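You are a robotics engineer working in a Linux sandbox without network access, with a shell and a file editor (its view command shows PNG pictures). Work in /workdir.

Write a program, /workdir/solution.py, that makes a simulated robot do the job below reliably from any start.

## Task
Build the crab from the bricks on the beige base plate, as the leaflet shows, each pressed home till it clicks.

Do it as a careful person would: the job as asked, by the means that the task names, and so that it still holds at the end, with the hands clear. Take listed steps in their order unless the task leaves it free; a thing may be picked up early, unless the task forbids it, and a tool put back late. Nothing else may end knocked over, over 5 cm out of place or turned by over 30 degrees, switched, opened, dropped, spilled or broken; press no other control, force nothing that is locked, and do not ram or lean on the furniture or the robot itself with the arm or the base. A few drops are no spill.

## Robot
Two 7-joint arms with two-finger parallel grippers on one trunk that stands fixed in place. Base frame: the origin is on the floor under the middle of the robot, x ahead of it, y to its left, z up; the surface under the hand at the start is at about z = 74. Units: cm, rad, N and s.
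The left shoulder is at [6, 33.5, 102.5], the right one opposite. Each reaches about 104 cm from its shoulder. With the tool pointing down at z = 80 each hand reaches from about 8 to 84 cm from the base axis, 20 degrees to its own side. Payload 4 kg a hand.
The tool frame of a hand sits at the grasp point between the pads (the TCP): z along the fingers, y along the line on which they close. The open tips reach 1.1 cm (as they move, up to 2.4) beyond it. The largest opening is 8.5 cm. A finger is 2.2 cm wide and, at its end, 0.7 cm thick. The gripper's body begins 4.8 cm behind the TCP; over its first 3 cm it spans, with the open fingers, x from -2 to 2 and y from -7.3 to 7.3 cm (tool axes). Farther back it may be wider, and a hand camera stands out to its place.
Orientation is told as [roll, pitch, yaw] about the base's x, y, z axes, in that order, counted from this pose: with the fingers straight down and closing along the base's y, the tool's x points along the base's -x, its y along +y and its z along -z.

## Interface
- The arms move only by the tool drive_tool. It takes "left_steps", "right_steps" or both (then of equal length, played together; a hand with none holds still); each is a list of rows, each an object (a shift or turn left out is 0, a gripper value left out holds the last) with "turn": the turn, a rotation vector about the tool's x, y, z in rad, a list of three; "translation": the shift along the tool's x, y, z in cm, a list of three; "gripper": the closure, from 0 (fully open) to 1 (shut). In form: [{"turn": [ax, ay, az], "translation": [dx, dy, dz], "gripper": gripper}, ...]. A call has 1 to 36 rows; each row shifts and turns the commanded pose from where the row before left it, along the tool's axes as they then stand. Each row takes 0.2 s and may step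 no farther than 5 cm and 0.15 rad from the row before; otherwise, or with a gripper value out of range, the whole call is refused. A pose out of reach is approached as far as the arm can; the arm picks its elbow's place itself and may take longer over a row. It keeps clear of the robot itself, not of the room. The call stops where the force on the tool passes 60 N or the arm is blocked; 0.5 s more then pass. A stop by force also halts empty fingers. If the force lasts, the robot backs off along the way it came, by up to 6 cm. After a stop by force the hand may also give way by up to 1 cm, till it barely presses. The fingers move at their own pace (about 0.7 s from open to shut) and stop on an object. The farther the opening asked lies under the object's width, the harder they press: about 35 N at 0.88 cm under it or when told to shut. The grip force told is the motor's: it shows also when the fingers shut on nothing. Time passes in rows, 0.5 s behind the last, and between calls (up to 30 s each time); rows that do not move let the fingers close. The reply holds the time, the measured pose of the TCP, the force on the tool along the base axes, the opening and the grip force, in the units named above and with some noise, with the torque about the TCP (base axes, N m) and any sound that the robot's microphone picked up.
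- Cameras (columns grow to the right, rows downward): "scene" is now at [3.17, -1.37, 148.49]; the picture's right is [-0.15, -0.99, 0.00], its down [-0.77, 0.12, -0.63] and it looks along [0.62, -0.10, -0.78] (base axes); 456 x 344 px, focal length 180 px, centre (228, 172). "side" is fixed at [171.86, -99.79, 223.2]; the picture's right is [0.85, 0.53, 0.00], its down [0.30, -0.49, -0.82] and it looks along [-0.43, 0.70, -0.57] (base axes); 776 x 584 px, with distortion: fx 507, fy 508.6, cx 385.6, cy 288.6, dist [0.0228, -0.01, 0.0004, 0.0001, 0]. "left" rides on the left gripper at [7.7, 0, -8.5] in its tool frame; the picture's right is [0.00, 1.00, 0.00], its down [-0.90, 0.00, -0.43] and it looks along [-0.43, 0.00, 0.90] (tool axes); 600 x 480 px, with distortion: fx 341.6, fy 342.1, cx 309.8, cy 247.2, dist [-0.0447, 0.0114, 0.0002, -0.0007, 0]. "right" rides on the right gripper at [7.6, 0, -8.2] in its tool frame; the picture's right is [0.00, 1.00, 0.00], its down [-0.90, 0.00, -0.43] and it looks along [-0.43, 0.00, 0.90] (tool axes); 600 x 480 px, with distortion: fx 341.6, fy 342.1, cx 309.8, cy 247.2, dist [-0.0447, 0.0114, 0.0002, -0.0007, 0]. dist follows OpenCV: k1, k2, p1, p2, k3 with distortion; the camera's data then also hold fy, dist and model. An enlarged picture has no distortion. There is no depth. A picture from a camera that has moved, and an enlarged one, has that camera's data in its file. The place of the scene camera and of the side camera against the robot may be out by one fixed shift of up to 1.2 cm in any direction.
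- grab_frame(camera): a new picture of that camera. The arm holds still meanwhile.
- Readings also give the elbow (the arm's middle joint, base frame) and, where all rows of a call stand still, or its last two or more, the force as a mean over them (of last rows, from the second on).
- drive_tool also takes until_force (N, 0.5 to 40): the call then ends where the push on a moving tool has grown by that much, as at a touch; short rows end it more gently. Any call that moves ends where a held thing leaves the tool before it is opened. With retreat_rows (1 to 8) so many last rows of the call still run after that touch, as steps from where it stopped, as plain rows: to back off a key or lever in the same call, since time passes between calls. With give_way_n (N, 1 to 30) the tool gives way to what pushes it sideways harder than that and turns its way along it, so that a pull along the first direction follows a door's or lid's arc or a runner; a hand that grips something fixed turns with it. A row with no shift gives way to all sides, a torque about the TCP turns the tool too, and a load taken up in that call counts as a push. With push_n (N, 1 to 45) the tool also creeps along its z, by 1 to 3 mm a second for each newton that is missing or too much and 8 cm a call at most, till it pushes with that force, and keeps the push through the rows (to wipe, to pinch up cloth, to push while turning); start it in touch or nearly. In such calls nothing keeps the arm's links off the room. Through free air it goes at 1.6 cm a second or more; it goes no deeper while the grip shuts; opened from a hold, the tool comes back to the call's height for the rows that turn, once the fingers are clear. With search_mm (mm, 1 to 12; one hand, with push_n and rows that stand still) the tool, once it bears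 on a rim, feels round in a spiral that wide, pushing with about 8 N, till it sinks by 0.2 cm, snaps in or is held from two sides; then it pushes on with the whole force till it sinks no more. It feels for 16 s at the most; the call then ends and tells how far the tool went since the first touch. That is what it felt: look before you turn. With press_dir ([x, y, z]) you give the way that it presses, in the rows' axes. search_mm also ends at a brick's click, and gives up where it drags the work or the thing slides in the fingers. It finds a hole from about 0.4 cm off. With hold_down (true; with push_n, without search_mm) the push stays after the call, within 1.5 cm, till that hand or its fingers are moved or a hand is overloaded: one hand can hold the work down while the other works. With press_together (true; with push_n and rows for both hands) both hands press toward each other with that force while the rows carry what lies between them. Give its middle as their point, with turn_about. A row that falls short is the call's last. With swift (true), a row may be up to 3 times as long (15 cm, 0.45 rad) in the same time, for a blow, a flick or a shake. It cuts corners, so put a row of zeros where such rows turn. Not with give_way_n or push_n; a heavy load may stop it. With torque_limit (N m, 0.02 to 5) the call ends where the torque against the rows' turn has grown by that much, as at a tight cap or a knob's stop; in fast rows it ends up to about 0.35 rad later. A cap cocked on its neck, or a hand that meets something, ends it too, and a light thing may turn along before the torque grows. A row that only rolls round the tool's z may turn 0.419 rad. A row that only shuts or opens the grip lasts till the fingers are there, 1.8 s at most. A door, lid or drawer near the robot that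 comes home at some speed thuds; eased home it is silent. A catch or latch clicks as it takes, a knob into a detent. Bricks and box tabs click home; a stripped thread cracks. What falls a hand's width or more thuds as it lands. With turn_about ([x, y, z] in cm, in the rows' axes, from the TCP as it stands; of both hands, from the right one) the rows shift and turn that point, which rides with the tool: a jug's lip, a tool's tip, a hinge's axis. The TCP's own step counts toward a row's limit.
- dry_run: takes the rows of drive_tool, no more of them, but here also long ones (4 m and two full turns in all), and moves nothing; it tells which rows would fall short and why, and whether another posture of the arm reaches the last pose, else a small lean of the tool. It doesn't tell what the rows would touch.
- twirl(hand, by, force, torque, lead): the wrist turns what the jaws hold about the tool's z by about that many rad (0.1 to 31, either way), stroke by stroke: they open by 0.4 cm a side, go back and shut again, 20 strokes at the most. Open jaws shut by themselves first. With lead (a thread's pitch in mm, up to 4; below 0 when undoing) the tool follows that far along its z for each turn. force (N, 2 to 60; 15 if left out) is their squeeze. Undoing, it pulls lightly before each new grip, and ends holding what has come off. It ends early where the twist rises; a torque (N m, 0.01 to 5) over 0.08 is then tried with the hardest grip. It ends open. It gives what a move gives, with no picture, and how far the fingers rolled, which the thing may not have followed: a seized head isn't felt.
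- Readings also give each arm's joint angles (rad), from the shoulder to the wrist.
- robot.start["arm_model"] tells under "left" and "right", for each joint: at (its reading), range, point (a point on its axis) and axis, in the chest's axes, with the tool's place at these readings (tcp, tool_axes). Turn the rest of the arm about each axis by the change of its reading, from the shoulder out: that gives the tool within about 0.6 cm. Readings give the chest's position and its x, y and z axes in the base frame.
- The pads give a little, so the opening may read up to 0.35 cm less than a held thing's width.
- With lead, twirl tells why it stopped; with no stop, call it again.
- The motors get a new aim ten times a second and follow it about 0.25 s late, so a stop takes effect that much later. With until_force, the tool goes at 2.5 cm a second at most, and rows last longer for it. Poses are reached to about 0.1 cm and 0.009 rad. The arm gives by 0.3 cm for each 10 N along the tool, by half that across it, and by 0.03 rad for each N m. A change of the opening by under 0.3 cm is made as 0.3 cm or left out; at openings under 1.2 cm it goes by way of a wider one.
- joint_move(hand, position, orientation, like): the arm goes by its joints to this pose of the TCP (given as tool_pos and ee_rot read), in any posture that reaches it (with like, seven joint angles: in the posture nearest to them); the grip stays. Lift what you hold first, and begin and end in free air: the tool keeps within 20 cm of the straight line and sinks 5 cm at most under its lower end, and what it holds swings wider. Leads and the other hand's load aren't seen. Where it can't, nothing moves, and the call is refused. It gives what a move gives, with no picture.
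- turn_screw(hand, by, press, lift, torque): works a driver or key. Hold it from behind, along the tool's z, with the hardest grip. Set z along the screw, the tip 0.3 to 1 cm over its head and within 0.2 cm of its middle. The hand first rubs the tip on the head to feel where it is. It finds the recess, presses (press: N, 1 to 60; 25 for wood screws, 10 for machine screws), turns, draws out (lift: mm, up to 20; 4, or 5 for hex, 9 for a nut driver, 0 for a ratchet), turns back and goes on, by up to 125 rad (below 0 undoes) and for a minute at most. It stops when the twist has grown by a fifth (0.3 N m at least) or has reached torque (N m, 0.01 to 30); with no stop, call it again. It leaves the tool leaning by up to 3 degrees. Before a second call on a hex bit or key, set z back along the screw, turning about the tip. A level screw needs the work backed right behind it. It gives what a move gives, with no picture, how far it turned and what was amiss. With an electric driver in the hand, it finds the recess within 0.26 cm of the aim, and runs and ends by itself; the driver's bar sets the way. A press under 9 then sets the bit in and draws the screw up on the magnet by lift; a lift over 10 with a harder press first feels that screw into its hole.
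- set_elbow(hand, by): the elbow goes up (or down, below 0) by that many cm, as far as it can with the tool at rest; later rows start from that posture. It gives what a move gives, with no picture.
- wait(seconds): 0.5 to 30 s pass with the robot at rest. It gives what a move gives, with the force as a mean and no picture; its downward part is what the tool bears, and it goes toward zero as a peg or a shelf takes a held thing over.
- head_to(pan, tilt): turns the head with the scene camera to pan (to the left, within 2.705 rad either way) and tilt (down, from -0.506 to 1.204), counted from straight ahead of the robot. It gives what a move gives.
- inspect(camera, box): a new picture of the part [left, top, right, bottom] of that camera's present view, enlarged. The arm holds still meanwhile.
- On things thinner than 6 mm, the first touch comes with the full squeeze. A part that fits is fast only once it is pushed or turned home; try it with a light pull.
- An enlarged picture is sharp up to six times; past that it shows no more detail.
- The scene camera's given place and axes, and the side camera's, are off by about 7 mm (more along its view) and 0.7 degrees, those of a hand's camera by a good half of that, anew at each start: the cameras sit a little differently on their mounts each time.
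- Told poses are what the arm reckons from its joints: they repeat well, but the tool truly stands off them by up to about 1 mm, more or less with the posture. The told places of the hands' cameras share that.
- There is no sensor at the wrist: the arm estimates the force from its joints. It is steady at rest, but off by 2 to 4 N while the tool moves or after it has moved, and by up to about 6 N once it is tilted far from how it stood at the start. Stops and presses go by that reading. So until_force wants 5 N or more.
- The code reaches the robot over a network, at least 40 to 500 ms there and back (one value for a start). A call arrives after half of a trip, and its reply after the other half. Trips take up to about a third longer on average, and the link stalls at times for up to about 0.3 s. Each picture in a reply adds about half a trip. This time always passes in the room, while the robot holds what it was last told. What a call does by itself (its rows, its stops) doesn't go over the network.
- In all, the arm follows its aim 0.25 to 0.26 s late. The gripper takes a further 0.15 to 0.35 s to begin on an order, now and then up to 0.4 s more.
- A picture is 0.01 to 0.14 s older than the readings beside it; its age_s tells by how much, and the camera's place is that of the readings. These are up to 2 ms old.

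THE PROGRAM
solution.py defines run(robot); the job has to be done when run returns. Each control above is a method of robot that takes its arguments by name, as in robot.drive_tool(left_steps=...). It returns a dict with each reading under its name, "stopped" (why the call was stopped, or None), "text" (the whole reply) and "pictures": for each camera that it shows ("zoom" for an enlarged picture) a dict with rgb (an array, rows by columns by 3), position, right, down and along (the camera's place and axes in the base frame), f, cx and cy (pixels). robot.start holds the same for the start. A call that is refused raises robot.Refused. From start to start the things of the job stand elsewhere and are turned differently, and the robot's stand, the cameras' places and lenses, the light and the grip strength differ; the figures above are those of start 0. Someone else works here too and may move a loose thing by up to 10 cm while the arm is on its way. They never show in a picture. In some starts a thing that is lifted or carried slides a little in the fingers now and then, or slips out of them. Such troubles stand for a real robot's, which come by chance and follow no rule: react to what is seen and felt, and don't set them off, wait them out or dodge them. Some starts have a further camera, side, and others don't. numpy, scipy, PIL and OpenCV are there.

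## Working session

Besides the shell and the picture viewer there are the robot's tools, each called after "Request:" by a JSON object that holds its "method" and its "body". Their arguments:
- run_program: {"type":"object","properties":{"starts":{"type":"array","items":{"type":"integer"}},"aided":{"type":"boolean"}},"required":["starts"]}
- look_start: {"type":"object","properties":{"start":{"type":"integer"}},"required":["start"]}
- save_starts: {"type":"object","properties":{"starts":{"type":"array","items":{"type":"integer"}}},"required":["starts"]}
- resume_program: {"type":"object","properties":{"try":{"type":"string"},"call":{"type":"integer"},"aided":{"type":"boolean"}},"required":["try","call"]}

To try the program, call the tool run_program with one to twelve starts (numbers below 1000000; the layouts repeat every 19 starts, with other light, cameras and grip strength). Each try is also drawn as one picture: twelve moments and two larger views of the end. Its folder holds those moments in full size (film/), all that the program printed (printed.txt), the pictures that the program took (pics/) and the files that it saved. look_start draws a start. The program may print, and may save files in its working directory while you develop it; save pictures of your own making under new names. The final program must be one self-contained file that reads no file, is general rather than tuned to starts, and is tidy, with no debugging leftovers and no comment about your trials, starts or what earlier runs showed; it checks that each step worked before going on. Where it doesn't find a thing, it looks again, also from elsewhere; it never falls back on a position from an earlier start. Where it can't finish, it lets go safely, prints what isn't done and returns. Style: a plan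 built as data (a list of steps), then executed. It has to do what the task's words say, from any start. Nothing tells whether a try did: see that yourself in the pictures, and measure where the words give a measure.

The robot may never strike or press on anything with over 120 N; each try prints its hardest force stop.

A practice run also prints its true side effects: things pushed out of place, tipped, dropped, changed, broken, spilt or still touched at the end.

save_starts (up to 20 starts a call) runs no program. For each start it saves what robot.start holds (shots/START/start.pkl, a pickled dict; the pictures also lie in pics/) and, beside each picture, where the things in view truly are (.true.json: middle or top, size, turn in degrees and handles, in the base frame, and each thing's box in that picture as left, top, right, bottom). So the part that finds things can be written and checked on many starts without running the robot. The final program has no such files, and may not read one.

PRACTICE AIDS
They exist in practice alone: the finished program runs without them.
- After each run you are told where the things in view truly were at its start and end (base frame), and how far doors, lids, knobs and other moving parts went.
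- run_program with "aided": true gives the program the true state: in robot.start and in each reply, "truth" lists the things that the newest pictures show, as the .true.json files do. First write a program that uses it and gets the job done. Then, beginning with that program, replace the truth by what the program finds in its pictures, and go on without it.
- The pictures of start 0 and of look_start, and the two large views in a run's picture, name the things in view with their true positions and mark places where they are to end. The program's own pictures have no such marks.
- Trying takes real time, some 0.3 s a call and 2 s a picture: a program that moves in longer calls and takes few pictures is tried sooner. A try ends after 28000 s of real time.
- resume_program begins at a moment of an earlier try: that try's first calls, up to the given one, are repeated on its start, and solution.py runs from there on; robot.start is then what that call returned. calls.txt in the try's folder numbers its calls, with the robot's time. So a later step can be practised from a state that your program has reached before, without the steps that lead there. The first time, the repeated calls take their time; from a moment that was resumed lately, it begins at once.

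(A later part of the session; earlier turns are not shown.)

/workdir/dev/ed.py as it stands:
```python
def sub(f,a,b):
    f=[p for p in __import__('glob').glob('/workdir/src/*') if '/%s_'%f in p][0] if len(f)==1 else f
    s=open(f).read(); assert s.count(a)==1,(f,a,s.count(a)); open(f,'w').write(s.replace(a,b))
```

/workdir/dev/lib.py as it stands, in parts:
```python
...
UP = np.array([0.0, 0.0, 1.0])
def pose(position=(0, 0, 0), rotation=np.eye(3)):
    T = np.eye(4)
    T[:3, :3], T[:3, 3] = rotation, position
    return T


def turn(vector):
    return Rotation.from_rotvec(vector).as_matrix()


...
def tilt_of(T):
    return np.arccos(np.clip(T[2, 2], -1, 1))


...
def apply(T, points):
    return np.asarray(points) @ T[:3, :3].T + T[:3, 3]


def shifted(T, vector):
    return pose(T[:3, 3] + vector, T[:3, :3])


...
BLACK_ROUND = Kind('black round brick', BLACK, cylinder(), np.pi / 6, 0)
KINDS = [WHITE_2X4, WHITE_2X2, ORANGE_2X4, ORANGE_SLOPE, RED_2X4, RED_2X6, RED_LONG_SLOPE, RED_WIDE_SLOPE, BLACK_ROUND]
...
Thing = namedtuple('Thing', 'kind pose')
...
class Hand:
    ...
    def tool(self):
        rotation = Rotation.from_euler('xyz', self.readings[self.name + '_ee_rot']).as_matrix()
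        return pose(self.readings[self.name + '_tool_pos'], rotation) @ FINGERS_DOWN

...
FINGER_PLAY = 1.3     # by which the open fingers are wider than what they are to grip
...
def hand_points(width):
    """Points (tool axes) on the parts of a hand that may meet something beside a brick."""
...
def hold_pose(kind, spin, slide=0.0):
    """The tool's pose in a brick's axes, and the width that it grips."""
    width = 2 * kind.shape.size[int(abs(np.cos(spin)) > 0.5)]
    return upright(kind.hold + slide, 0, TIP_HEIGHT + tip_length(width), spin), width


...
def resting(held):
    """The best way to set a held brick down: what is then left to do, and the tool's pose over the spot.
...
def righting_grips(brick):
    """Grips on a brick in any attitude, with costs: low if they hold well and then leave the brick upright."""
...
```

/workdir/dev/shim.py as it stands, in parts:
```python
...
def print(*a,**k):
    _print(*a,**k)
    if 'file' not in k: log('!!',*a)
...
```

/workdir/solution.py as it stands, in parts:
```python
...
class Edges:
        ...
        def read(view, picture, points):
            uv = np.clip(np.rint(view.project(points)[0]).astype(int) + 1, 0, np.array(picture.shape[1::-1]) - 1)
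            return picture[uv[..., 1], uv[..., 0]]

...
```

```bash
cd /workdir && sed -n 330,640p src/6_job.py; cat dev/shim.py dev/_drop.py dev/build.py
```

```text
        farthest = np.max([np.linalg.norm(spots - user.shoulder[:2], axis=1) for user in users], axis=0)
        detour = np.linalg.norm(spots - (self.scene.work if step else hand.aim)[:2, 3], axis=1)
        ease = 0.15 * np.minimum(look_up(edge, spots), 12) - 0.025 * detour - 0.2 * np.maximum(farthest - 65, 0)
        options = []
        for yaw in np.arange(12) * np.pi / 6:
            margin = look_up(room, spots[:, None] + apply(flat(0, 0, 0, yaw), needed)[:, :2]).min(axis=1, initial=9)
            merit, found = np.minimum(margin, 2.5) + ease - 99 * (margin < 0.7) - 99 * (farthest > 70), 0
            for i in np.argsort(-merit)[:np.clip((merit > -50).sum(), 0, 150)]:
                T = flat(*spots[i], hand.table, yaw)
                grip = Grip(T @ rest, T @ rest @ held.pose, width)
                if hand.reaches(grip.tool) and hand.reaches(backed(grip.tool, 6)) and self.room_for(hand, grip) > 0.3 \
                        and (step is None or self.building_grip(step, Thing(held.kind, T))):
                    turning = abs(hand.winding(grip.tool) - hand.winding(hand.aim))
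                    # A brick that could not be turned over as it lay is put down at some other heading.
                    options.append((0.1 * turning - merit[i] + 3 * self.random.random() * (work_left > 5), grip.tool))
                    break
        return self.choose(options)[1]

    def put_down(self, avoid=(), step=None):
        hand = self.holder
        for wishes in ((avoid, step), (avoid,), ()):
            tool = self.find_spot(hand, self.held, hand.width, *wishes)
            if tool is not None:
                break
        else:
            raise Stuck('there is no room to put a brick down')
        self.travel(hand, shifted(tool, 3.1 * UP))
        hand.feel(tool, 0.6)
        self.check_hold()
        if hand.tool[2, 3] > tool[2, 3] + 1.5:
            self.look_from(hand, hand.facing_out(*tool[:2, 3], hand.table + 14))
            raise Setback('something lies where the %s was to go' % self.held.kind.name)
        self.let_go()

    def let_go(self):
        hand, brick = self.holder, Thing(self.held.kind, self.holder.tool @ self.held.pose)
        self.holder = self.held = None
        if tilt_of(brick.pose) < 0.1:
            self.scene.bricks.append(Thing(brick.kind, flat(*brick.pose[:2, 3], hand.table, yaw_of(brick.pose))))
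        else:
            self.strays.append(brick)
        hand.move(hand.width + FINGER_PLAY, backed(hand.aim, 3 + 4 * np.linalg.norm(hand.aim[:2, 2])), pace=1.5)

    def set_aside(self, brick, avoid=()):
        self.pick(*self.fetching_grip([brick]))
        self.put_down([*avoid, self.hand_over])

    def take(self, step):
        """Ends with the step's brick in the builder's hand, by way of the table where it lies awkwardly."""
        for _ in range(5):
            if not self.scene.bricks_of(step.kind):
                self.search_for(step.kind, 1)
            bricks = sorted(self.scene.bricks_of(step.kind), key=lambda brick: apart(brick.pose, self.hand_over.pose))
            for brick in bricks:
                if grip := self.building_grip(step, brick):
                    return self.pick(self.builder, brick, grip)
            hand, brick, grip = self.fetching_grip(bricks)
            others = [other for other in self.scene.bricks if other is not brick]
            held = Thing(brick.kind, np.linalg.inv(grip.tool) @ grip.brick)
            fingers = apply(grip.tool, hand_points(grip.width + FINGER_PLAY))
            if others and min(gap(fingers, other) for other in others) < 0:
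                self.set_aside(min(others, key=lambda other: gap(fingers, other)), [brick])
            elif others and self.find_spot(hand, held, grip.width, step=step) is None:
                self.set_aside(min(others, key=lambda other: apart(other.pose, self.hand_over.pose)))
            else:
                self.pick(hand, brick, grip)
                self.put_down(step=step)
        raise Setback('the %s is not yet within reach' % step.kind.name)

    # -------------------------------------------------- bricks that got away

    def search_for(self, kind, count):
        """Looks the table over for bricks; if too few stand there, an odd patch of their colour is taken for one."""
        views = self.survey(self.random.uniform(-8, 8))
        if len(self.scene.bricks_of(kind)) < count:
            place = self.scene.odd_place(views, kind.colour, self.builder.table)
            if place is not None:
                self.strays.append(Thing(kind, pose(place)))
            raise Setback('a %s is missing' % kind.name)

    def recover(self):
        """Finds a stray brick and, unless it stands on the table, sets it down there more nearly upright."""
        kind, last = self.strays[-1]
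        hand = min(self.hands, key=lambda hand: np.linalg.norm(hand.shoulder - last[:3, 3]))
        before = self.scene.bricks
        views = self.look_round(hand, last[:3, 3], 15, 0)
        known = [brick for brick in self.scene.bricks if any(apart(brick.pose, old.pose) < 1 for old in before)]
        brick = find_stray(views, kind, last[:3, 3], self.scene.work_things() + known, hand.table)
        if brick is None:
            self.strays.pop()
            self.scene.searched.append(last[:3, 3])
            return self.search_for(kind, sum(step.kind is kind for step in PLAN if step not in self.scene.built))
        body = apply(brick.pose, kind.shape.skin(self.random, 200)[0])
        self.scene.bricks = [other for other in self.scene.bricks if gap(body, other) > -0.3]
        if tilt_of(brick.pose) < 0.08 and brick.pose[2, 3] < hand.table + 0.4:
            self.strays.pop()
            return self.scene.bricks.append(Thing(kind, flat(*brick.pose[:2, 3], hand.table, yaw_of(brick.pose))))
        self.strays[-1] = brick
        hand, grip = self.righting_grip(brick)
        self.travel(hand, backed(grip.tool, LOOK_BACK), width=min(grip.width + FINGER_PLAY + 1, MAX_WIDTH))
        leeway = (0.3, 0.3, 0.3, 0.02, 0.02, 0.02)
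        result = fit([hand.look()], alone(kind), grip.brick, leeway, 0.4, 0.03, self.scene.things())
        if result.outline > 0.45:
            grip = Grip(shifted(grip.tool, (result.pose - grip.brick)[:3, 3]), result.pose, grip.width)
        self.reach_round(hand, kind, grip)
        self.close_on(hand, kind, grip)
        self.strays.pop()
        self.put_down()

    def righting_grip(self, brick):
        options = []
        for (cost, plain), hand in itertools.product(sorted(righting_grips(brick), key=lambda item: item[0]), self.hands):
            grip = leaned(hand, plain)
            if grip:
                room = self.room_for(hand, grip)
                change = np.linalg.norm(step_between(plain.tool, grip.tool) * (1, 1, 1, 3, 3, 3))
                options.append((cost + change - 4 * min(room, 0.4) + 8 * (room < 0), (hand, grip)))
        if not options:
            raise Stuck('a %s lies where it cannot be gripped' % brick.kind.name)
        return self.choose(options)[1]

    # -------------------------------------------------- building

    def sight_held(self, view, known):
        """Measures how the brick sits in the fingers, where it may have slid since it was last seen."""
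        kind, expected, work = self.held.kind, view.tool @ self.held.pose, self.scene.work_things()
        x, y, z = view.tool[:3, :3].T
        ways = np.array([np.r_[x, 0, 0, 0], np.r_[z, 0, 0, 0], np.r_[0, 0, 0, y]])
        spins = kind is not BLACK_ROUND
        leeway = np.array([0.08, 0.1, 0.06, 0.003, 0.008, 0.004 * spins]) * (0.3 if known else 1)
        result = fit([view], alone(kind), expected, leeway, 0 if known else 0.2, blockers=work)
        leeway = (0.2, 0.15, 0.4, 0.005, 0.08, 0.005 * spins)
        slid = max((fit([view], alone(kind), shifted(expected, aside * y), leeway, 0.8, 0.15, work, ways)
                    for aside in ([0] if known else [0, -0.14, 0.14])), key=lambda trial: trial.evidence)
        if slid.evidence > result.evidence + 0.15 * abs(result.evidence) + 5:
            result = slid
        held = np.linalg.inv(view.tool) @ result.pose
        if result.outline > 0.45:
            self.held = Thing(kind, held)
        if result.outline <= 0.45 or tilt_of(FINGERS_DOWN @ held) > 0.1:
            raise Setback('the %s has slid in the fingers' % kind.name)
        return Thing(kind, result.pose)

    def sight(self, step, known=True):
        """Measures the held brick and the work in one picture; returns the tool pose that seats the brick."""
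        hand, last, parts = self.builder, self.scene.work, self.scene.parts()
        view = hand.look()
        brick = self.sight_held(view, known)
        if known:
            result = fit([view], parts, last, level(0.3, 0.1, 0.004, 0.02), 0.5, 0.025, [brick])
            work = result.pose if result.outline > 0.5 else None
        else:
            work = find_work(view, parts, hand.table, last, [brick])
        if work is None or apart(work, last) > 1.2:
            raise Setback('the base plate is not where it was seen')
        self.scene.work = work
        return work @ seat_of(step) @ np.linalg.inv(self.held.pose)

    def lower_to_seat(self, step):
        """Sets the held brick on its studs, coming down a little clear of its neighbours."""
        hand = self.builder
        seat = self.scene.work @ seat_of(step)
        rise = (self.scene.top_along(seat, seat, 7) + 1.2 - seat[2, 3]) * UP
        self.travel(hand, shifted(seat @ np.linalg.inv(self.held.pose), rise))
        aside = 0.25 * self.scene.work[:3, :3] @ open_side(step, self.scene.built)
        aim = hand.aim_for(shifted(self.sight(step, known=False), aside))
        hand.clicked = False
        hand.move(shifted(aim, rise - 0.3 * UP), shifted(aim, (STUD_H + 0.6) * UP), pace=0.5, until_force=8)
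        self.check_hold()
        tool = self.sight(step)
        hand.feel(tool, 0.2)
        self.check_hold()
        if hand.tool[2, 3] > tool[2, 3] + STUD_H + 0.3:
            raise Setback('the %s met something over its seat' % step.kind.name)
        return tool

    def find_studs(self, step, tool):
        """Slides the brick lightly to and fro on the stud tops; True once it has sunk in or the plate follows it."""
        hand, touch = self.builder, self.builder.tool[2, 3]
        away = open_side(step, self.scene.built)
        away = self.scene.work[:3, :3] @ (away if away.any() else (1, 0, 0))
        for reach, count, twist, stop_aside in SWEEPS:
            centre = hand.loaded(at_height(tool, touch), 0.35, sag=0.15)
            path = [nudged(centre, np.r_[aside * away + along * (-1) ** i * np.cross(away, UP), 0, 0, twist])
                    for i, aside in enumerate(np.linspace(reach, -reach, count)) for along in (-reach / 3, reach / 3, reach)]
            if not hand.clicked:
                hand.move(centre, *path, shifted(centre, stop_aside * away), rest=1)
            self.check_hold()
            if hand.clicked or hand.tool[2, 3] < max(touch - 0.06, tool[2, 3] + STUD_H - 0.035):
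                return True
            with contextlib.suppress(Setback):
                tool = self.sight(step)
        return apart(tool, hand.tool) < 0.25

    def seat(self, step):
        for _ in range(3):
            if self.find_studs(step, self.lower_to_seat(step)):
                return
        raise Setback('the %s did not find its studs' % step.kind.name)

    def stand_back(self, step):
        """Lets go of a brick on its seat, rises and looks; returns how far it stands off, in the seat's axes."""
        hand, parts = self.builder, [*self.scene.parts(), Thing(step.kind, seat_of(step))]
        start = hand.aim
        hand.move(*([hand.width + 0.9] if hand is self.holder else []), shifted(start, 2.5 * UP), pace=1.5)
        self.holder = self.held = None
        hand.move(shifted(start, 5 * UP), width=max(hand.width, 6), rest=3)
        view = hand.look()
        work = find_work(view, parts, hand.table, self.scene.work)
        if work is not None:
            self.scene.work = work
        seat = self.scene.work @ seat_of(step)
        leeway = level(0.3, 0.3, 0.05, 0.05 * (step.kind is not BLACK_ROUND))
        result = fit([view], alone(step.kind), seat, leeway, 0.3, 0.03, self.scene.work_things())
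        return step_between(np.eye(4), np.linalg.inv(seat) @ result.pose) if result.outline > 0.4 else np.full(6, np.inf)

    def press(self, step, place):
        """Presses on a place of the brick with the shut fingertips."""
        hand = self.builder
        seat = self.scene.work @ seat_of(step)
        spin = np.pi * (abs(wrap(yaw_of(hand.aim @ FINGERS_DOWN) - yaw_of(seat))) > np.pi / 2)
        tool = seat @ upright(*(place + tip_length(0) * UP), spin)
        hand.move(0, shifted(tool, 1.3 * UP), rest=1)
        hand.feel(tool, 0.4)
        hand.push(54)

    def press_home(self, step):
        """Pushes the brick in as far as the grip allows, then with the fingertips till it clicks."""
        hand = self.builder
        hand.push(8 if step.by_studs else 30, travel=0.4)
        offset = self.stand_back(step)
        for place in press_places(step.kind) * 2:
            if hand.clicked or np.linalg.norm(offset[:2]) > 0.25:
                break
            self.press(step, place)
            offset = self.stand_back(step)
        lies_home = np.linalg.norm(offset * (1, 1, 1, 3, 3, 3)) < 0.13
        if not (lies_home or hand.clicked and self.shows_built(step, offset)):
            self.strays.append(Thing(step.kind, self.scene.work @ seat_of(step)))
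            raise Setback('the %s did not go home' % step.kind.name)

    def shows_built(self, step, offset):
        """Whether a brick that has clicked is on its own seat, with a second look where the first leaves doubt."""
        if np.linalg.norm(offset[:3]) < 0.4:
            return True
        self.look_at_work()
        brick = Thing(step.kind, self.scene.work @ seat_of(step))
        view = self.builder.look()
        return fit([view], alone(step.kind), brick.pose, level(0.1, 0.1, 0.01, 0.01), blockers=self.scene.work_things()).outline > 0.4

    def build(self, step):
        if not self.setbacks:
            self.scene.searched = []
        elif (self.holder or not self.strays):
            self.look_at_work()
        if self.holder:
            self.put_down(step=step if self.held.kind is step.kind else None)
        for _ in range(5):
            if self.strays:
                self.recover()
        if self.strays:
            raise Setback('the %s is not yet upright' % self.strays[-1].kind.name)
        self.lay_out()
        self.take(step)
        if step.by_studs:
            self.shift_grip_to_studs()
        self.seat(step)
        self.press_home(step)
        self.scene.built.append(step)

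    # -------------------------------------------------- the whole job

    def persist(self, action, *arguments):
        """Does something, starting over after each setback."""
        for self.setbacks in range(ATTEMPTS):
            try:
                return action(*arguments)
            except Setback as setback:
                print('trying again, as', setback)
        raise Stuck('the same step failed %d times' % ATTEMPTS)

    def carry_out(self, plan):
        self.persist(self.get_ready)
        for step in plan:
            self.persist(self.build, step)
        self.persist(self.look_at_work)

    def wind_up(self):
        """Puts down what is held and takes both hands clear."""
        if self.holder:
            self.put_down()
        for hand in self.hands:
            self.park(hand)


def run(robot):
    job = Job(robot)
    for stage in (lambda: job.carry_out(PLAN), lambda: job.persist(job.wind_up)):
        try:
            stage()
        except (Stuck, robot.Refused) as reason:
            print('giving up, as', reason)
    for step in PLAN:
        if step not in job.scene.built:
            print('not done: the %s of step %d' % (step.kind.name, step.number))
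# ---- development shim
import pickle, time, traceback, functools, copyreg, os
T0=time.time()
def log(*a):
    with open('log.txt','a') as f: print(*a,file=f)
def fmt(T): return '(%.2f %.2f %.2f y%.1f t%.1f)'%(*T[:3,3],np.degrees(yaw_of(T)),np.degrees(np.arccos(min(1,abs(T[2,2])))))
def show(a):
    if isinstance(a,Hand): return a.name
    if isinstance(a,Thing): return a.kind.name+fmt(a.pose)
    if isinstance(a,Step): return 'step%d[%d]'%(a.number,PLAN.index(a))
    if isinstance(a,Grip): return 'grip'+fmt(a.tool)+'w%.2f'%a.width
    if isinstance(a,Kind): return a.name
    if isinstance(a,np.ndarray) and a.shape==(4,4): return fmt(a)
    if isinstance(a,np.ndarray): return str(a.round(3))
    if isinstance(a,(tuple,list)): return '['+','.join(show(x) for x in a[:4])+']' if len(a)<9 else '[%d]'%len(a)
    if isinstance(a,float): return '%.2f'%a
    if isinstance(a,View): return 'view#%s'%getattr(a,'call','')
    return str(a)[:40]
class Spy:
    def __init__(s,r): s._r=r; s.n=0; s.start=r.start; s.Refused=r.Refused; s.truth=None
    def __getattr__(s,k):
        def call(**a):
            r=getattr(s._r,k)(**a); s.n+=1
            if r.get('truth'): s.truth=r['truth']
            if k=='drive_tool':
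                n='left' if 'left_steps' in a else 'right'
                ex=[l[:100] for l in r['text'].split('\n') if not l.startswith(('left_','right_','chest','head','clock','stopped in row','left j','right j'))]+([r['stopped'][:18]] if 'left the' in (r['stopped'] or '') else [])
                log('    .%d %.0f'%(s.n,r['clock']),n[0],len(a[n+'_steps']),r[n+'_tool_pos'],r[n+'_ee_rot'],'F',r[n+'_wrist_force'],'w',r[n+'_width'],r[n+'_gripper_force'],(r['stopped'] or '').split('hand): ')[-1][:28],*ex)
            return r
        return call
def traced(cls,*names):
    for name in names:
        def wrap_(f,name=name):
            @functools.wraps(f)
            def g(self,*a,**k):
                log('>',name,*map(show,a),*[q+'='+show(v) for q,v in k.items()],'#%d %.0fs'%(SPY.n,time.time()-T0))
                r=f(self,*a,**k)
                if r is not None: log('<',name,show(r))
                return r
            return g
        if hasattr(cls,name): setattr(cls,name,wrap_(getattr(cls,name)))
traced(Job,'survey','tune','look_at_work','drag_plate','pick','shift_grip_to_studs','put_down','set_aside','take','lower_to_seat','find_studs','press','recover','stand_back','righting_grip','search_for','shows_built')
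_fit=fit; VERB=[False]
def fit(view,parts,T,*a,**k):
    r=_fit(view,parts,T,*a,**k)
    if VERB[0]: log('  fit',parts[0].kind.name,fmt(r.pose),'d',step_between(T,r.pose).round(3),'o%.2f e%.0f'%(r.outline,r.evidence))
    return r
def verbose(cls,*names):
    for name in names:
        def wrap_(f):
            def g(self,*a,**k):
                VERB[0]=True
                try: return f(self,*a,**k)
                finally: VERB[0]=False
            return g
        if hasattr(cls,name): setattr(cls,name,wrap_(getattr(cls,name)))
verbose(Job,'sight','stand_back')
_look=Hand.look
def look_(self):
    v=_look(self); v.call=SPY.n
    with open('views.txt','a') as f: print(repr((SPY.n,self.name,self.width,float(self.table),self.mount.round(5).tolist(),self.correction.round(5).tolist(),len(JOB.scene.built),None if JOB.scene.work is None else JOB.scene.work.round(5).tolist(),None if JOB.held is None else (JOB.held[0].name,JOB.held[1].round(5).tolist()))),file=f)
    return v
Hand.look=look_
_update=Scene.update
def update_(self,view,*a,**k):
    r=_update(self,view,*a,**k); log('  saw #%d'%view.call,len(r),'of',len(self.bricks),'plate '+fmt(self.work) if any(t.kind is PLATE for t in r) else ''); return r
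Scene.update=update_
_cal=calibrate
def calibrate(*a):
    r=_cal(*a); log('  calibration',None if r is None else step_between(np.eye(4),r).round(4),'table',a[2]); return r
ALLK={k.name:k for k in KINDS+[PLATE,HAND_OVER]}
def pack(o):
    if isinstance(o,Thing): return ('T',o.kind.name,o.pose)
    if isinstance(o,Step): return ('S',PLAN.index(o))
    if isinstance(o,list): return [pack(x) for x in o]
    return o
def unpack(o):
    if isinstance(o,tuple) and o and o[0]=='T': return Thing(ALLK[o[1]],o[2])
    if isinstance(o,tuple) and o and o[0]=='S': return PLAN[o[1]]
    if isinstance(o,list): return [unpack(x) for x in o]
    return o
def save_state(job):
    st=dict(hands=[{k:v for k,v in h.__dict__.items() if k!='robot'} for h in job.hands],scene={k:pack(v) for k,v in job.scene.__dict__.items()},
            job={k:pack(v) for k,v in job.__dict__.items() if k not in('hands','scene','builder','holder') and not callable(v)},holder=job.holder and job.hands.index(job.holder),builder=job.hands.index(job.builder))
    import gzip; pickle.dump(st,gzip.open('state_%d.pkl'%SPY.n,'wb')); log('== state',SPY.n,'built',len(job.scene.built))
_rec=Job.recover
def rec_(self,*a):
    save_state(self); return _rec(self,*a)
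Job.recover=rec_
_fs=find_stray
def find_stray(*a):
    r=_fs(*a); log('  stray',show(r),r and r.pose[2,:3].round(2)); return r
_lay=Job.lay_out
def lay_(self,*a):
    save_state(self); return _lay(self,*a)
Job.lay_out=lay_
_init=Job.__init__
def init_(self,robot):
    global JOB
    JOB=self
    if not RESUME:
        _init(self,robot)
        if HOOK: self.carry_out=lambda plan: HOOK(self)
        return
    import gzip,base64,io
    st=pickle.load(gzip.open(io.BytesIO(base64.b64decode(RESUME))))
    self.hands=[]
    for d in st['hands']:
        h=Hand.__new__(Hand); h.__dict__.update(d); h.robot=robot; self.hands.append(h)
    self.scene=Scene(); self.scene.__dict__.update({k:unpack(v) for k,v in st['scene'].items()})
    if 'top' not in st['scene']: self.scene.top=self.scene.table.copy()
    self.__dict__.update({k:unpack(v) for k,v in st['job'].items()}); self.builder=self.hands[st['builder']]
    self.holder=None if st.get('holder') is None else self.hands[st['holder']]; self.__dict__.setdefault('strays',[]); self.__dict__.setdefault('setbacks',0); self.__dict__.setdefault('random',np.random.default_rng(0))
    self.get_ready=lambda:None
    self.carry_out=lambda plan: HOOK(self) if HOOK else [self.persist(self.build,st) for st in plan[len(self.scene.built):STOP]]
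Job.__init__=init_
_run=run; RESUME=None; HOOK=None; STOP=None; N0=0
_print=print
def print(*a,**k):
    _print(*a,**k)
    if 'file' not in k: log('!!',*a)
def run(robot):
    global SPY
    SPY=Spy(robot); SPY.n=N0
    try: _run(SPY)
    except Exception: log(traceback.format_exc())
    log('end #%d %.0fs real, cpu %.0f'%(SPY.n,time.time()-T0,time.process_time()))
# ---- practice hook: lets go at random while a brick is carried
import random as _r
DROP_P=0.22; RNG=[None]; STATE=dict(where=None,last=-99,count=0)
def _mark(cls,name):
    f=getattr(cls,name)
    def g(self,*a,**k):
        old=STATE['where']; STATE['where']=name
        try: return f(self,*a,**k)
        finally: STATE['where']=old
    setattr(cls,name,g)
for _n in ('pass_over','lower_to_seat','check_hold'): _mark(Job,_n)
_mark(Hand,'feel')
_drive=Hand.drive
def drive_(self,rows,**o):
    if RNG[0] is None: RNG[0]=_r.Random(int(abs(JOB.scene.work[0,3]*1000)) if JOB.scene.work is not None else None)
    R=RNG[0]
    if JOB.holder is self and STATE['where'] in('pass_over','lower_to_seat') and JOB.setbacks<1 and R.random()<DROP_P:
        k=R.randrange(1,max(2,len(rows)))
        if STATE['where']=='pass_over' and R.random()<.5: k=max(1,len(rows)-R.randrange(2,6))
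        head=[dict(r) for r in rows[:k+4]]+[{'translation':[0,0,0]}]*2
        head=[dict(r) for r in head][:36]; k=min(k,len(head)-2)
        if not any(head[k].get('translation',[0])): head[k]['translation']=[0,0,-.02]
        head[k]['gripper']=closure(self.width+1.2)
        _drive(self,head); self.aim=self.tool
        _drive(self,[{'gripper':1.0}]); STATE['count']+=1
        log('!! DROP in',STATE['where'],'row',k,'of',len(rows),JOB.held.kind.name)
        return False
    return _drive(self,rows,**o)
Hand.drive=drive_
_fs2=find_stray
def find_stray(views,kind,near,*a):
    r=_fs2(views,kind,near,*a)
    for t in SPY.truth or []:
        t=dict(t); m=t.get('centre')
        if m is not None and np.linalg.norm(np.array(m[:2])-near[:2])<14 and kind.name.split()[0] in t['name'] : log('  truth',{k:v for k,v in t.items() if k not in('box','size','name')})
    return r
import sys,glob
parts=sorted(glob.glob('/workdir/src/[0-9]_*.py'))
text='\n'.join(open(p).read() for p in parts)
open('/workdir/dev/lib.py','w').write(text)
for extra in sys.argv[1:]:
    if extra!='final': text+='\n\n'+open(extra).read()
if len(sys.argv)>1: open('/workdir/solution.py','w').write(text)
```

```bash
cd /workdir && cat dev/t19.py | head -60; cat dev/ed.py
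```

```text
import os; os.environ['OMP_NUM_THREADS']='1'; os.environ['OPENBLAS_NUM_THREADS']='1'
import sys,time,gzip,pickle,re,glob; sys.path.insert(0,'/workdir/dev')
from views import *
import lib
cv2.setNumThreads(1)
K={k.name:k for k in KINDS}
def cases():
    for run in sorted(glob.glob('/workdir/runs/02[1-9]_start*')):
        for m in re.finditer(r'^> recover #(\d+)',open(run+'/log.txt').read(),re.M): yield run,int(m.group(1))
def setup(run,n0):
    D=load(run); st=pickle.load(gzip.open('%s/state_%d.pkl'%(run,n0)))
    ns=[n for n in D if n>n0][:3]; views=[view_of(D[n]) for n in ns]
    _,name,last=st['job']['strays'][-1]; d=D[ns[-1]]
    known=placed(parts_of(d),d['work'])+[Thing(K[b[1]],b[2]) for b in st['scene']['bricks']]
    return views,K[name],last,known,d['table']
def one(case):
    views,kind,last,known,z=setup(*case); got=[]
    lib.is_real=lambda v,k,r,kn: got.append(r) or True
    lib.find_stray(views,kind,last[:3,3],known,z)
    return case,tuple(got[0])
if __name__=='__main__':
    from multiprocessing import Pool
    t=time.time(); R=dict(Pool(2).map(one,list(cases()),1)); pickle.dump(R,open('/workdir/dev/strays.pkl','wb')); print(len(R),time.time()-t)
def sub(f,a,b):
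    f=[p for p in __import__('glob').glob('/workdir/src/*') if '/%s_'%f in p][0] if len(f)==1 else f
    s=open(f).read(); assert s.count(a)==1,(f,a,s.count(a)); open(f,'w').write(s.replace(a,b))
```

```bash
cd /workdir && python - <<'E'
import sys; sys.path.insert(0,'dev')
from ed import sub
sub('6',"elif (self.holder or not self.strays):","elif self.holder or not self.strays:")
E
python dev/build.py && cat > dev/t22.py <<'E'
import sys,time,pickle; sys.path.insert(0,'/workdir/dev')
from lib import *
import lib
# upright held bricks give an exact upright rest?
for kind in KINDS:
    out=[]
    for spin in (0,np.pi,np.pi/2):
        hold,w=hold_pose(kind,spin)
        for lean in (0,0.3,-0.3):
            held=Thing(kind,np.linalg.inv(hold@pose(rotation=turn((0,lean,0)))))
            work,rest=resting(held)
            B=rest@held.pose
            out.append('%.1f/%.2f/%.2f'%(work,tilt_of(B),B[2,3]))
    print(kind.name,*out)
# chain of righting for each way of lying
def simulate(kind,T,n=5):
    seq=[]
    for i in range(n):
        t=time.time()
        gs=sorted(righting_grips(Thing(kind,T)),key=lambda x:x[0])
        gs=[(c,g) for c,g in gs if apply(g.tool,hand_points(g.width+FINGER_PLAY))[:,2].min()>0.1]
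        if not gs: seq.append('NONE'); break
        c,g=gs[0]
        held=Thing(kind,np.linalg.inv(g.tool)@g.brick)
        work,rest=resting(held); B=rest@held.pose
        seq.append('c%.1f w%.1f lean%.2f->%.2f up%s (%.1fs)'%(c,g.width,np.arccos(-g.tool[2,2])*np.sign(g.tool[2,0]),np.arccos(-rest[2,2])*np.sign(rest[2,0]),B[2,:3].round(1),time.time()-t))
        T=B
        if tilt_of(T)<0.1: break
    return seq
for kind in KINDS:
    print('==',kind.name)
    for pl in kind.shape.planes[::(1 if kind is not BLACK_ROUND else 22)]:
        R=Rotation.align_vectors([-UP],[pl[:3]])[0].as_matrix()
        T=pose(rotation=R); T=shifted(T,-apply(T,kind.shape.outer)[:,2].min()*UP)
        if tilt_of(T)<.1: continue
        print('  ',T[2,:3].round(1),' | '.join(simulate(kind,T)))
E
python dev/t22.py
```

```text
white 2x4 brick 0.0/0.00/0.00 0.0/0.00/0.00 0.0/0.00/0.00 0.0/0.00/0.00 0.0/0.00/0.00 0.0/0.00/0.00 0.0/0.00/0.00 0.0/0.00/0.00 0.0/0.00/0.00
white 2x2 brick 0.0/0.00/0.00 0.0/0.00/0.00 0.0/0.00/0.00 0.0/0.00/0.00 0.0/0.00/0.00 0.0/0.00/0.00 0.0/0.00/0.00 0.0/0.00/0.00 0.0/0.00/0.00
orange 2x4 brick 0.0/0.00/0.00 0.0/0.00/0.00 0.0/0.00/0.00 0.0/0.00/0.00 0.0/0.00/0.00 0.0/0.00/0.00 0.0/0.00/0.00 0.0/0.00/0.00 0.0/0.00/0.00
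orange 2x2 sloped brick 0.0/0.00/0.00 0.0/0.00/0.00 0.0/0.00/0.00 0.0/0.00/0.00 0.0/0.00/0.00 0.0/0.00/0.00 0.0/0.00/0.00 0.0/0.00/0.00 0.0/0.00/0.00
red 2x4 brick 0.0/0.00/0.00 0.0/0.00/0.00 0.0/0.00/0.00 0.0/0.00/0.00 0.0/0.00/0.00 0.0/0.00/0.00 0.0/0.00/0.00 0.0/0.00/0.00 0.0/0.00/0.00
red 2x6 brick 0.0/0.00/0.00 0.0/0.00/0.00 0.0/0.00/0.00 0.0/0.00/0.00 0.0/0.00/0.00 0.0/0.00/0.00 0.0/0.00/0.00 0.0/0.00/0.00 0.0/0.00/0.00
red 2x3 sloped brick 0.0/0.00/0.00 0.0/0.00/0.00 0.0/0.00/0.00 0.0/0.00/0.00 0.0/0.00/0.00 0.0/0.00/0.00 0.0/0.00/0.00 0.0/0.00/0.00 0.0/0.00/0.00
red 2x4 sloped brick 0.0/0.00/0.00 0.0/0.00/0.00 0.0/0.00/0.00 0.0/0.00/0.00 0.0/0.00/0.00 0.0/0.00/0.00 0.0/0.00/0.00 0.0/0.00/0.00 0.0/0.00/0.00
black round brick 0.0/0.00/-0.04 0.0/0.00/-0.04 0.0/0.00/-0.04 0.0/0.00/-0.04 0.0/0.00/-0.04 0.0/0.00/-0.04 0.0/0.00/-0.04 0.0/0.00/-0.04 0.0/0.00/-0.04
== white 2x4 brick
   [1. 0. 0.] c-0.9 w3.2 lean-0.40->1.17 up[0. 0. 1.] (0.3s)
   [0. 1. 0.] c-0.7 w6.4 lean0.00->1.20 up[0.  0.4 0.9] (0.3s) | c-1.2 w6.4 lean0.00->-0.37 up[ 0. -0.  1.] (0.2s)
   [-0.  0. -1.] c1.3 w6.4 lean-0.40->1.17 up[-0. -1.  0.] (0.2s) | c-0.9 w6.4 lean-0.40->1.17 up[-0.  0.  1.] (0.3s)
   [-0. -1.  0.] c-0.9 w6.4 lean-0.40->1.17 up[ 0. -0.  1.] (0.3s)
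   [-1.  0.  0.] c-0.9 w3.2 lean-0.40->1.17 up[-0.  0.  1.] (0.3s)
== white 2x2 brick
   [1. 0. 0.] c-0.7 w3.2 lean0.00->1.20 up[0.4 0.  0.9] (0.2s) | c-1.1 w3.2 lean0.00->0.37 up[-0.  0.  1.] (0.1s)
   [0. 1. 0.] c-0.7 w3.2 lean0.00->1.20 up[0.  0.4 0.9] (0.2s) | c-1.1 w3.2 lean0.00->-0.37 up[ 0. -0.  1.] (0.1s)
   [-0.  0. -1.] c1.3 w3.2 lean-0.40->1.17 up[-0. -1.  0.] (0.2s) | c-0.8 w3.2 lean-0.62->0.95 up[-0.  0.  1.] (0.2s)
   [-0. -1.  0.] c-0.8 w3.2 lean-0.62->0.95 up[0. 0. 1.] (0.2s)
   [-1.  0.  0.] c-0.7 w3.2 lean-0.40->1.17 up[-0.  0.  1.] (0.2s)
== orange 2x4 brick
   [1. 0. 0.] c-0.9 w3.2 lean-0.40->1.17 up[0. 0. 1.] (0.3s)
   [0. 1. 0.] c-0.7 w6.4 lean0.00->1.20 up[0.  0.4 0.9] (0.2s) | c-1.2 w6.4 lean0.00->-0.37 up[ 0. -0.  1.] (0.2s)
   [-0.  0. -1.] c1.3 w6.4 lean-0.40->1.17 up[-0. -1.  0.] (0.2s) | c-0.9 w6.4 lean-0.40->1.17 up[-0.  0.  1.] (0.3s)
   [-0. -1.  0.] c-0.9 w6.4 lean-0.40->1.17 up[ 0. -0.  1.] (0.3s)
   [-1.  0.  0.] c-0.9 w3.2 lean-0.40->1.17 up[-0.  0.  1.] (0.3s)
== orange 2x2 sloped brick
   [1. 0. 0.] c-0.7 w3.2 lean0.00->1.20 up[0.4 0.  0.9] (0.1s) | c-1.1 w3.2 lean0.00->0.37 up[-0.  0.  1.] (0.1s)
   [0. 1. 0.] c0.0 w3.2 lean0.00->1.20 up[0.  0.4 0.9] (0.1s) | c-0.4 w3.2 lean0.00->0.00 up[ 0. -0.  1.] (0.1s)
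   [-0.  0. -1.] c1.3 w3.2 lean-0.40->1.17 up[1. 0. 0.] (0.2s) | c-0.7 w3.2 lean0.00->1.20 up[0.4 0.  0.9] (0.1s) | c-1.1 w3.2 lean0.00->0.37 up[-0.  0.  1.] (0.1s)
   [-0. -1.  0.] c0.0 w3.2 lean0.00->1.20 up[ 0.  -0.4  0.9] (0.1s) | c-0.4 w3.2 lean0.00->0.00 up[0. 0. 1.] (0.1s)
   [-0.6  0.  -0.8] c0.2 w3.2 lean-0.62->1.20 up[-0.6  0.   0.8] (0.2s) | c-1.0 w3.2 lean-0.40->0.24 up[-0.  0.  1.] (0.1s)
   [-1.  0.  0.] c-0.7 w3.2 lean0.00->1.20 up[-0.4  0.   0.9] (0.2s) | c-1.1 w3.2 lean0.30->-0.07 up[-0.  0.  1.] (0.1s)
== red 2x4 brick
   [1. 0. 0.] c-0.9 w3.2 lean-0.40->1.17 up[0. 0. 1.] (0.3s)
   [0. 1. 0.] c-0.7 w6.4 lean0.00->1.20 up[0.  0.4 0.9] (0.3s) | c-1.2 w6.4 lean0.00->-0.37 up[ 0. -0.  1.] (0.2s)
   [-0.  0. -1.] c1.3 w6.4 lean-0.40->1.17 up[-0. -1.  0.] (0.2s) | c-0.9 w6.4 lean-0.40->1.17 up[-0.  0.  1.] (0.3s)
   [-0. -1.  0.] c-0.9 w6.4 lean-0.40->1.17 up[ 0. -0.  1.] (0.3s)
   [-1.  0.  0.] c-0.9 w3.2 lean-0.40->1.17 up[-0.  0.  1.] (0.3s)
== red 2x6 brick
   [1. 0. 0.] c-0.9 w3.2 lean-0.40->1.17 up[0. 0. 1.] (0.3s)
   [0. 1. 0.] c2.6 w2.3 lean-0.40->1.17 up[1. 0. 0.] (0.2s) | c-0.9 w3.2 lean-0.40->1.17 up[0. 0. 1.] (0.3s)
   [-0.  0. -1.] c1.6 w3.2 lean-0.40->1.17 up[1. 0. 0.] (0.1s) | c-0.9 w3.2 lean-0.40->1.17 up[-0.  0.  1.] (0.3s)
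   [-0. -1.  0.] c2.6 w2.3 lean-0.40->1.17 up[-1. -0.  0.] (0.2s) | c-0.9 w3.2 lean-0.40->1.17 up[-0. -0.  1.] (0.3s)
   [-1.  0.  0.] c-0.9 w3.2 lean-0.40->1.17 up[-0.  0.  1.] (0.3s)
== red 2x3 sloped brick
   [1. 0. 0.] c-0.7 w3.2 lean0.00->1.20 up[0.4 0.  0.9] (0.2s) | c-1.0 w3.2 lean0.30->-0.07 up[0. 0. 1.] (0.1s)
   [0. 1. 0.] c0.0 w4.8 lean0.00->1.20 up[0.  0.4 0.9] (0.2s) | c-0.2 w3.2 lean0.00->0.00 up[ 0. -0.  1.] (0.1s)
   [-0.  0. -1.] c1.4 w3.2 lean-0.40->1.17 up[1. 0. 0.] (0.2s) | c-0.7 w3.2 lean0.00->1.20 up[0.4 0.  0.9] (0.2s) | c-1.0 w3.2 lean0.30->-0.07 up[-0.  0.  1.] (0.1s)
   [-0. -1.  0.] c0.0 w4.8 lean0.00->1.20 up[ 0.  -0.4  0.9] (0.2s) | c-0.2 w3.2 lean0.00->0.00 up[0. 0. 1.] (0.1s)
   [-0.4  0.  -0.9] c4.8 w3.2 lean0.00->0.38 up[ 0.  0. -1.] (0.2s) | c1.4 w3.2 lean-0.40->1.17 up[1. 0. 0.] (0.2s) | c-0.7 w3.2 lean0.00->1.20 up[0.4 0.  0.9] (0.2s) | c-1.0 w3.2 lean0.30->-0.07 up[-0.  0.  1.] (0.1s)
   [-1.  0.  0.] c-0.7 w3.2 lean-0.40->1.17 up[-0.  0.  1.] (0.2s)
== red 2x4 sloped brick
   [1. 0. 0.] c-0.7 w6.4 lean0.00->1.20 up[0.4 0.  0.9] (0.1s) | c-1.2 w6.4 lean0.00->0.37 up[-0.  0.  1.] (0.1s)
   [0. 1. 0.] c-0.5 w3.2 lean0.00->1.20 up[0.  0.4 0.9] (0.2s) | c-0.9 w6.4 lean0.00->0.00 up[ 0. -0.  1.] (0.1s)
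   [-0.  0. -1.] c1.3 w6.4 lean-0.40->1.17 up[1. 0. 0.] (0.2s) | c-0.7 w6.4 lean0.00->1.20 up[0.4 0.  0.9] (0.1s) | c-1.2 w6.4 lean0.00->0.37 up[-0.  0.  1.] (0.1s)
   [-0. -1.  0.] c-0.6 w3.2 lean0.00->1.20 up[ 0.  -0.4  0.9] (0.2s) | c-0.9 w6.4 lean0.00->0.00 up[0. 0. 1.] (0.1s)
   [-0.6  0.  -0.8] c-0.1 w6.4 lean-0.62->1.20 up[-0.6  0.   0.8] (0.2s) | c-1.2 w6.4 lean0.00->-0.62 up[-0.  0.  1.] (0.1s)
   [-1.  0.  0.] c-0.8 w6.4 lean-0.40->1.17 up[-0.  0.  1.] (0.2s)
== black round brick
   [1. 0. 0.] c0.1 w1.5 leannan->1.20 up[0.  0.4 0.9] (0.1s) | c-0.5 w1.5 lean0.30->-0.07 up[0. 0. 1.] (0.1s)
   [0.4 0.9 0. ] c0.1 w1.5 lean0.00->1.20 up[0.  0.4 0.9] (0.1s) | c-0.5 w1.5 lean0.30->-0.07 up[0. 0. 1.] (0.1s)
   [-0.5  0.9  0. ] c0.1 w1.5 leannan->1.20 up[0.  0.4 0.9] (0.1s) | c-0.5 w1.5 lean0.30->-0.07 up[0. 0. 1.] (0.1s)/workdir/dev/t22.py:26: RuntimeWarning: invalid value encountered in arccos
  seq.append('c%.1f w%.1f lean%.2f->%.2f up%s (%.1fs)'%(c,g.width,np.arccos(-g.tool[2,2])*np.sign(g.tool[2,0]),np.arccos(-rest[2,2])*np.sign(rest[2,0]),B[2,:3].round(1),time.time()-t))
```

```bash
cd /workdir && python dev/build.py dev/shim.py dev/_drop.py && python -c "import ast;ast.parse(open('solution.py').read())"
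```

```text
(no output)
```

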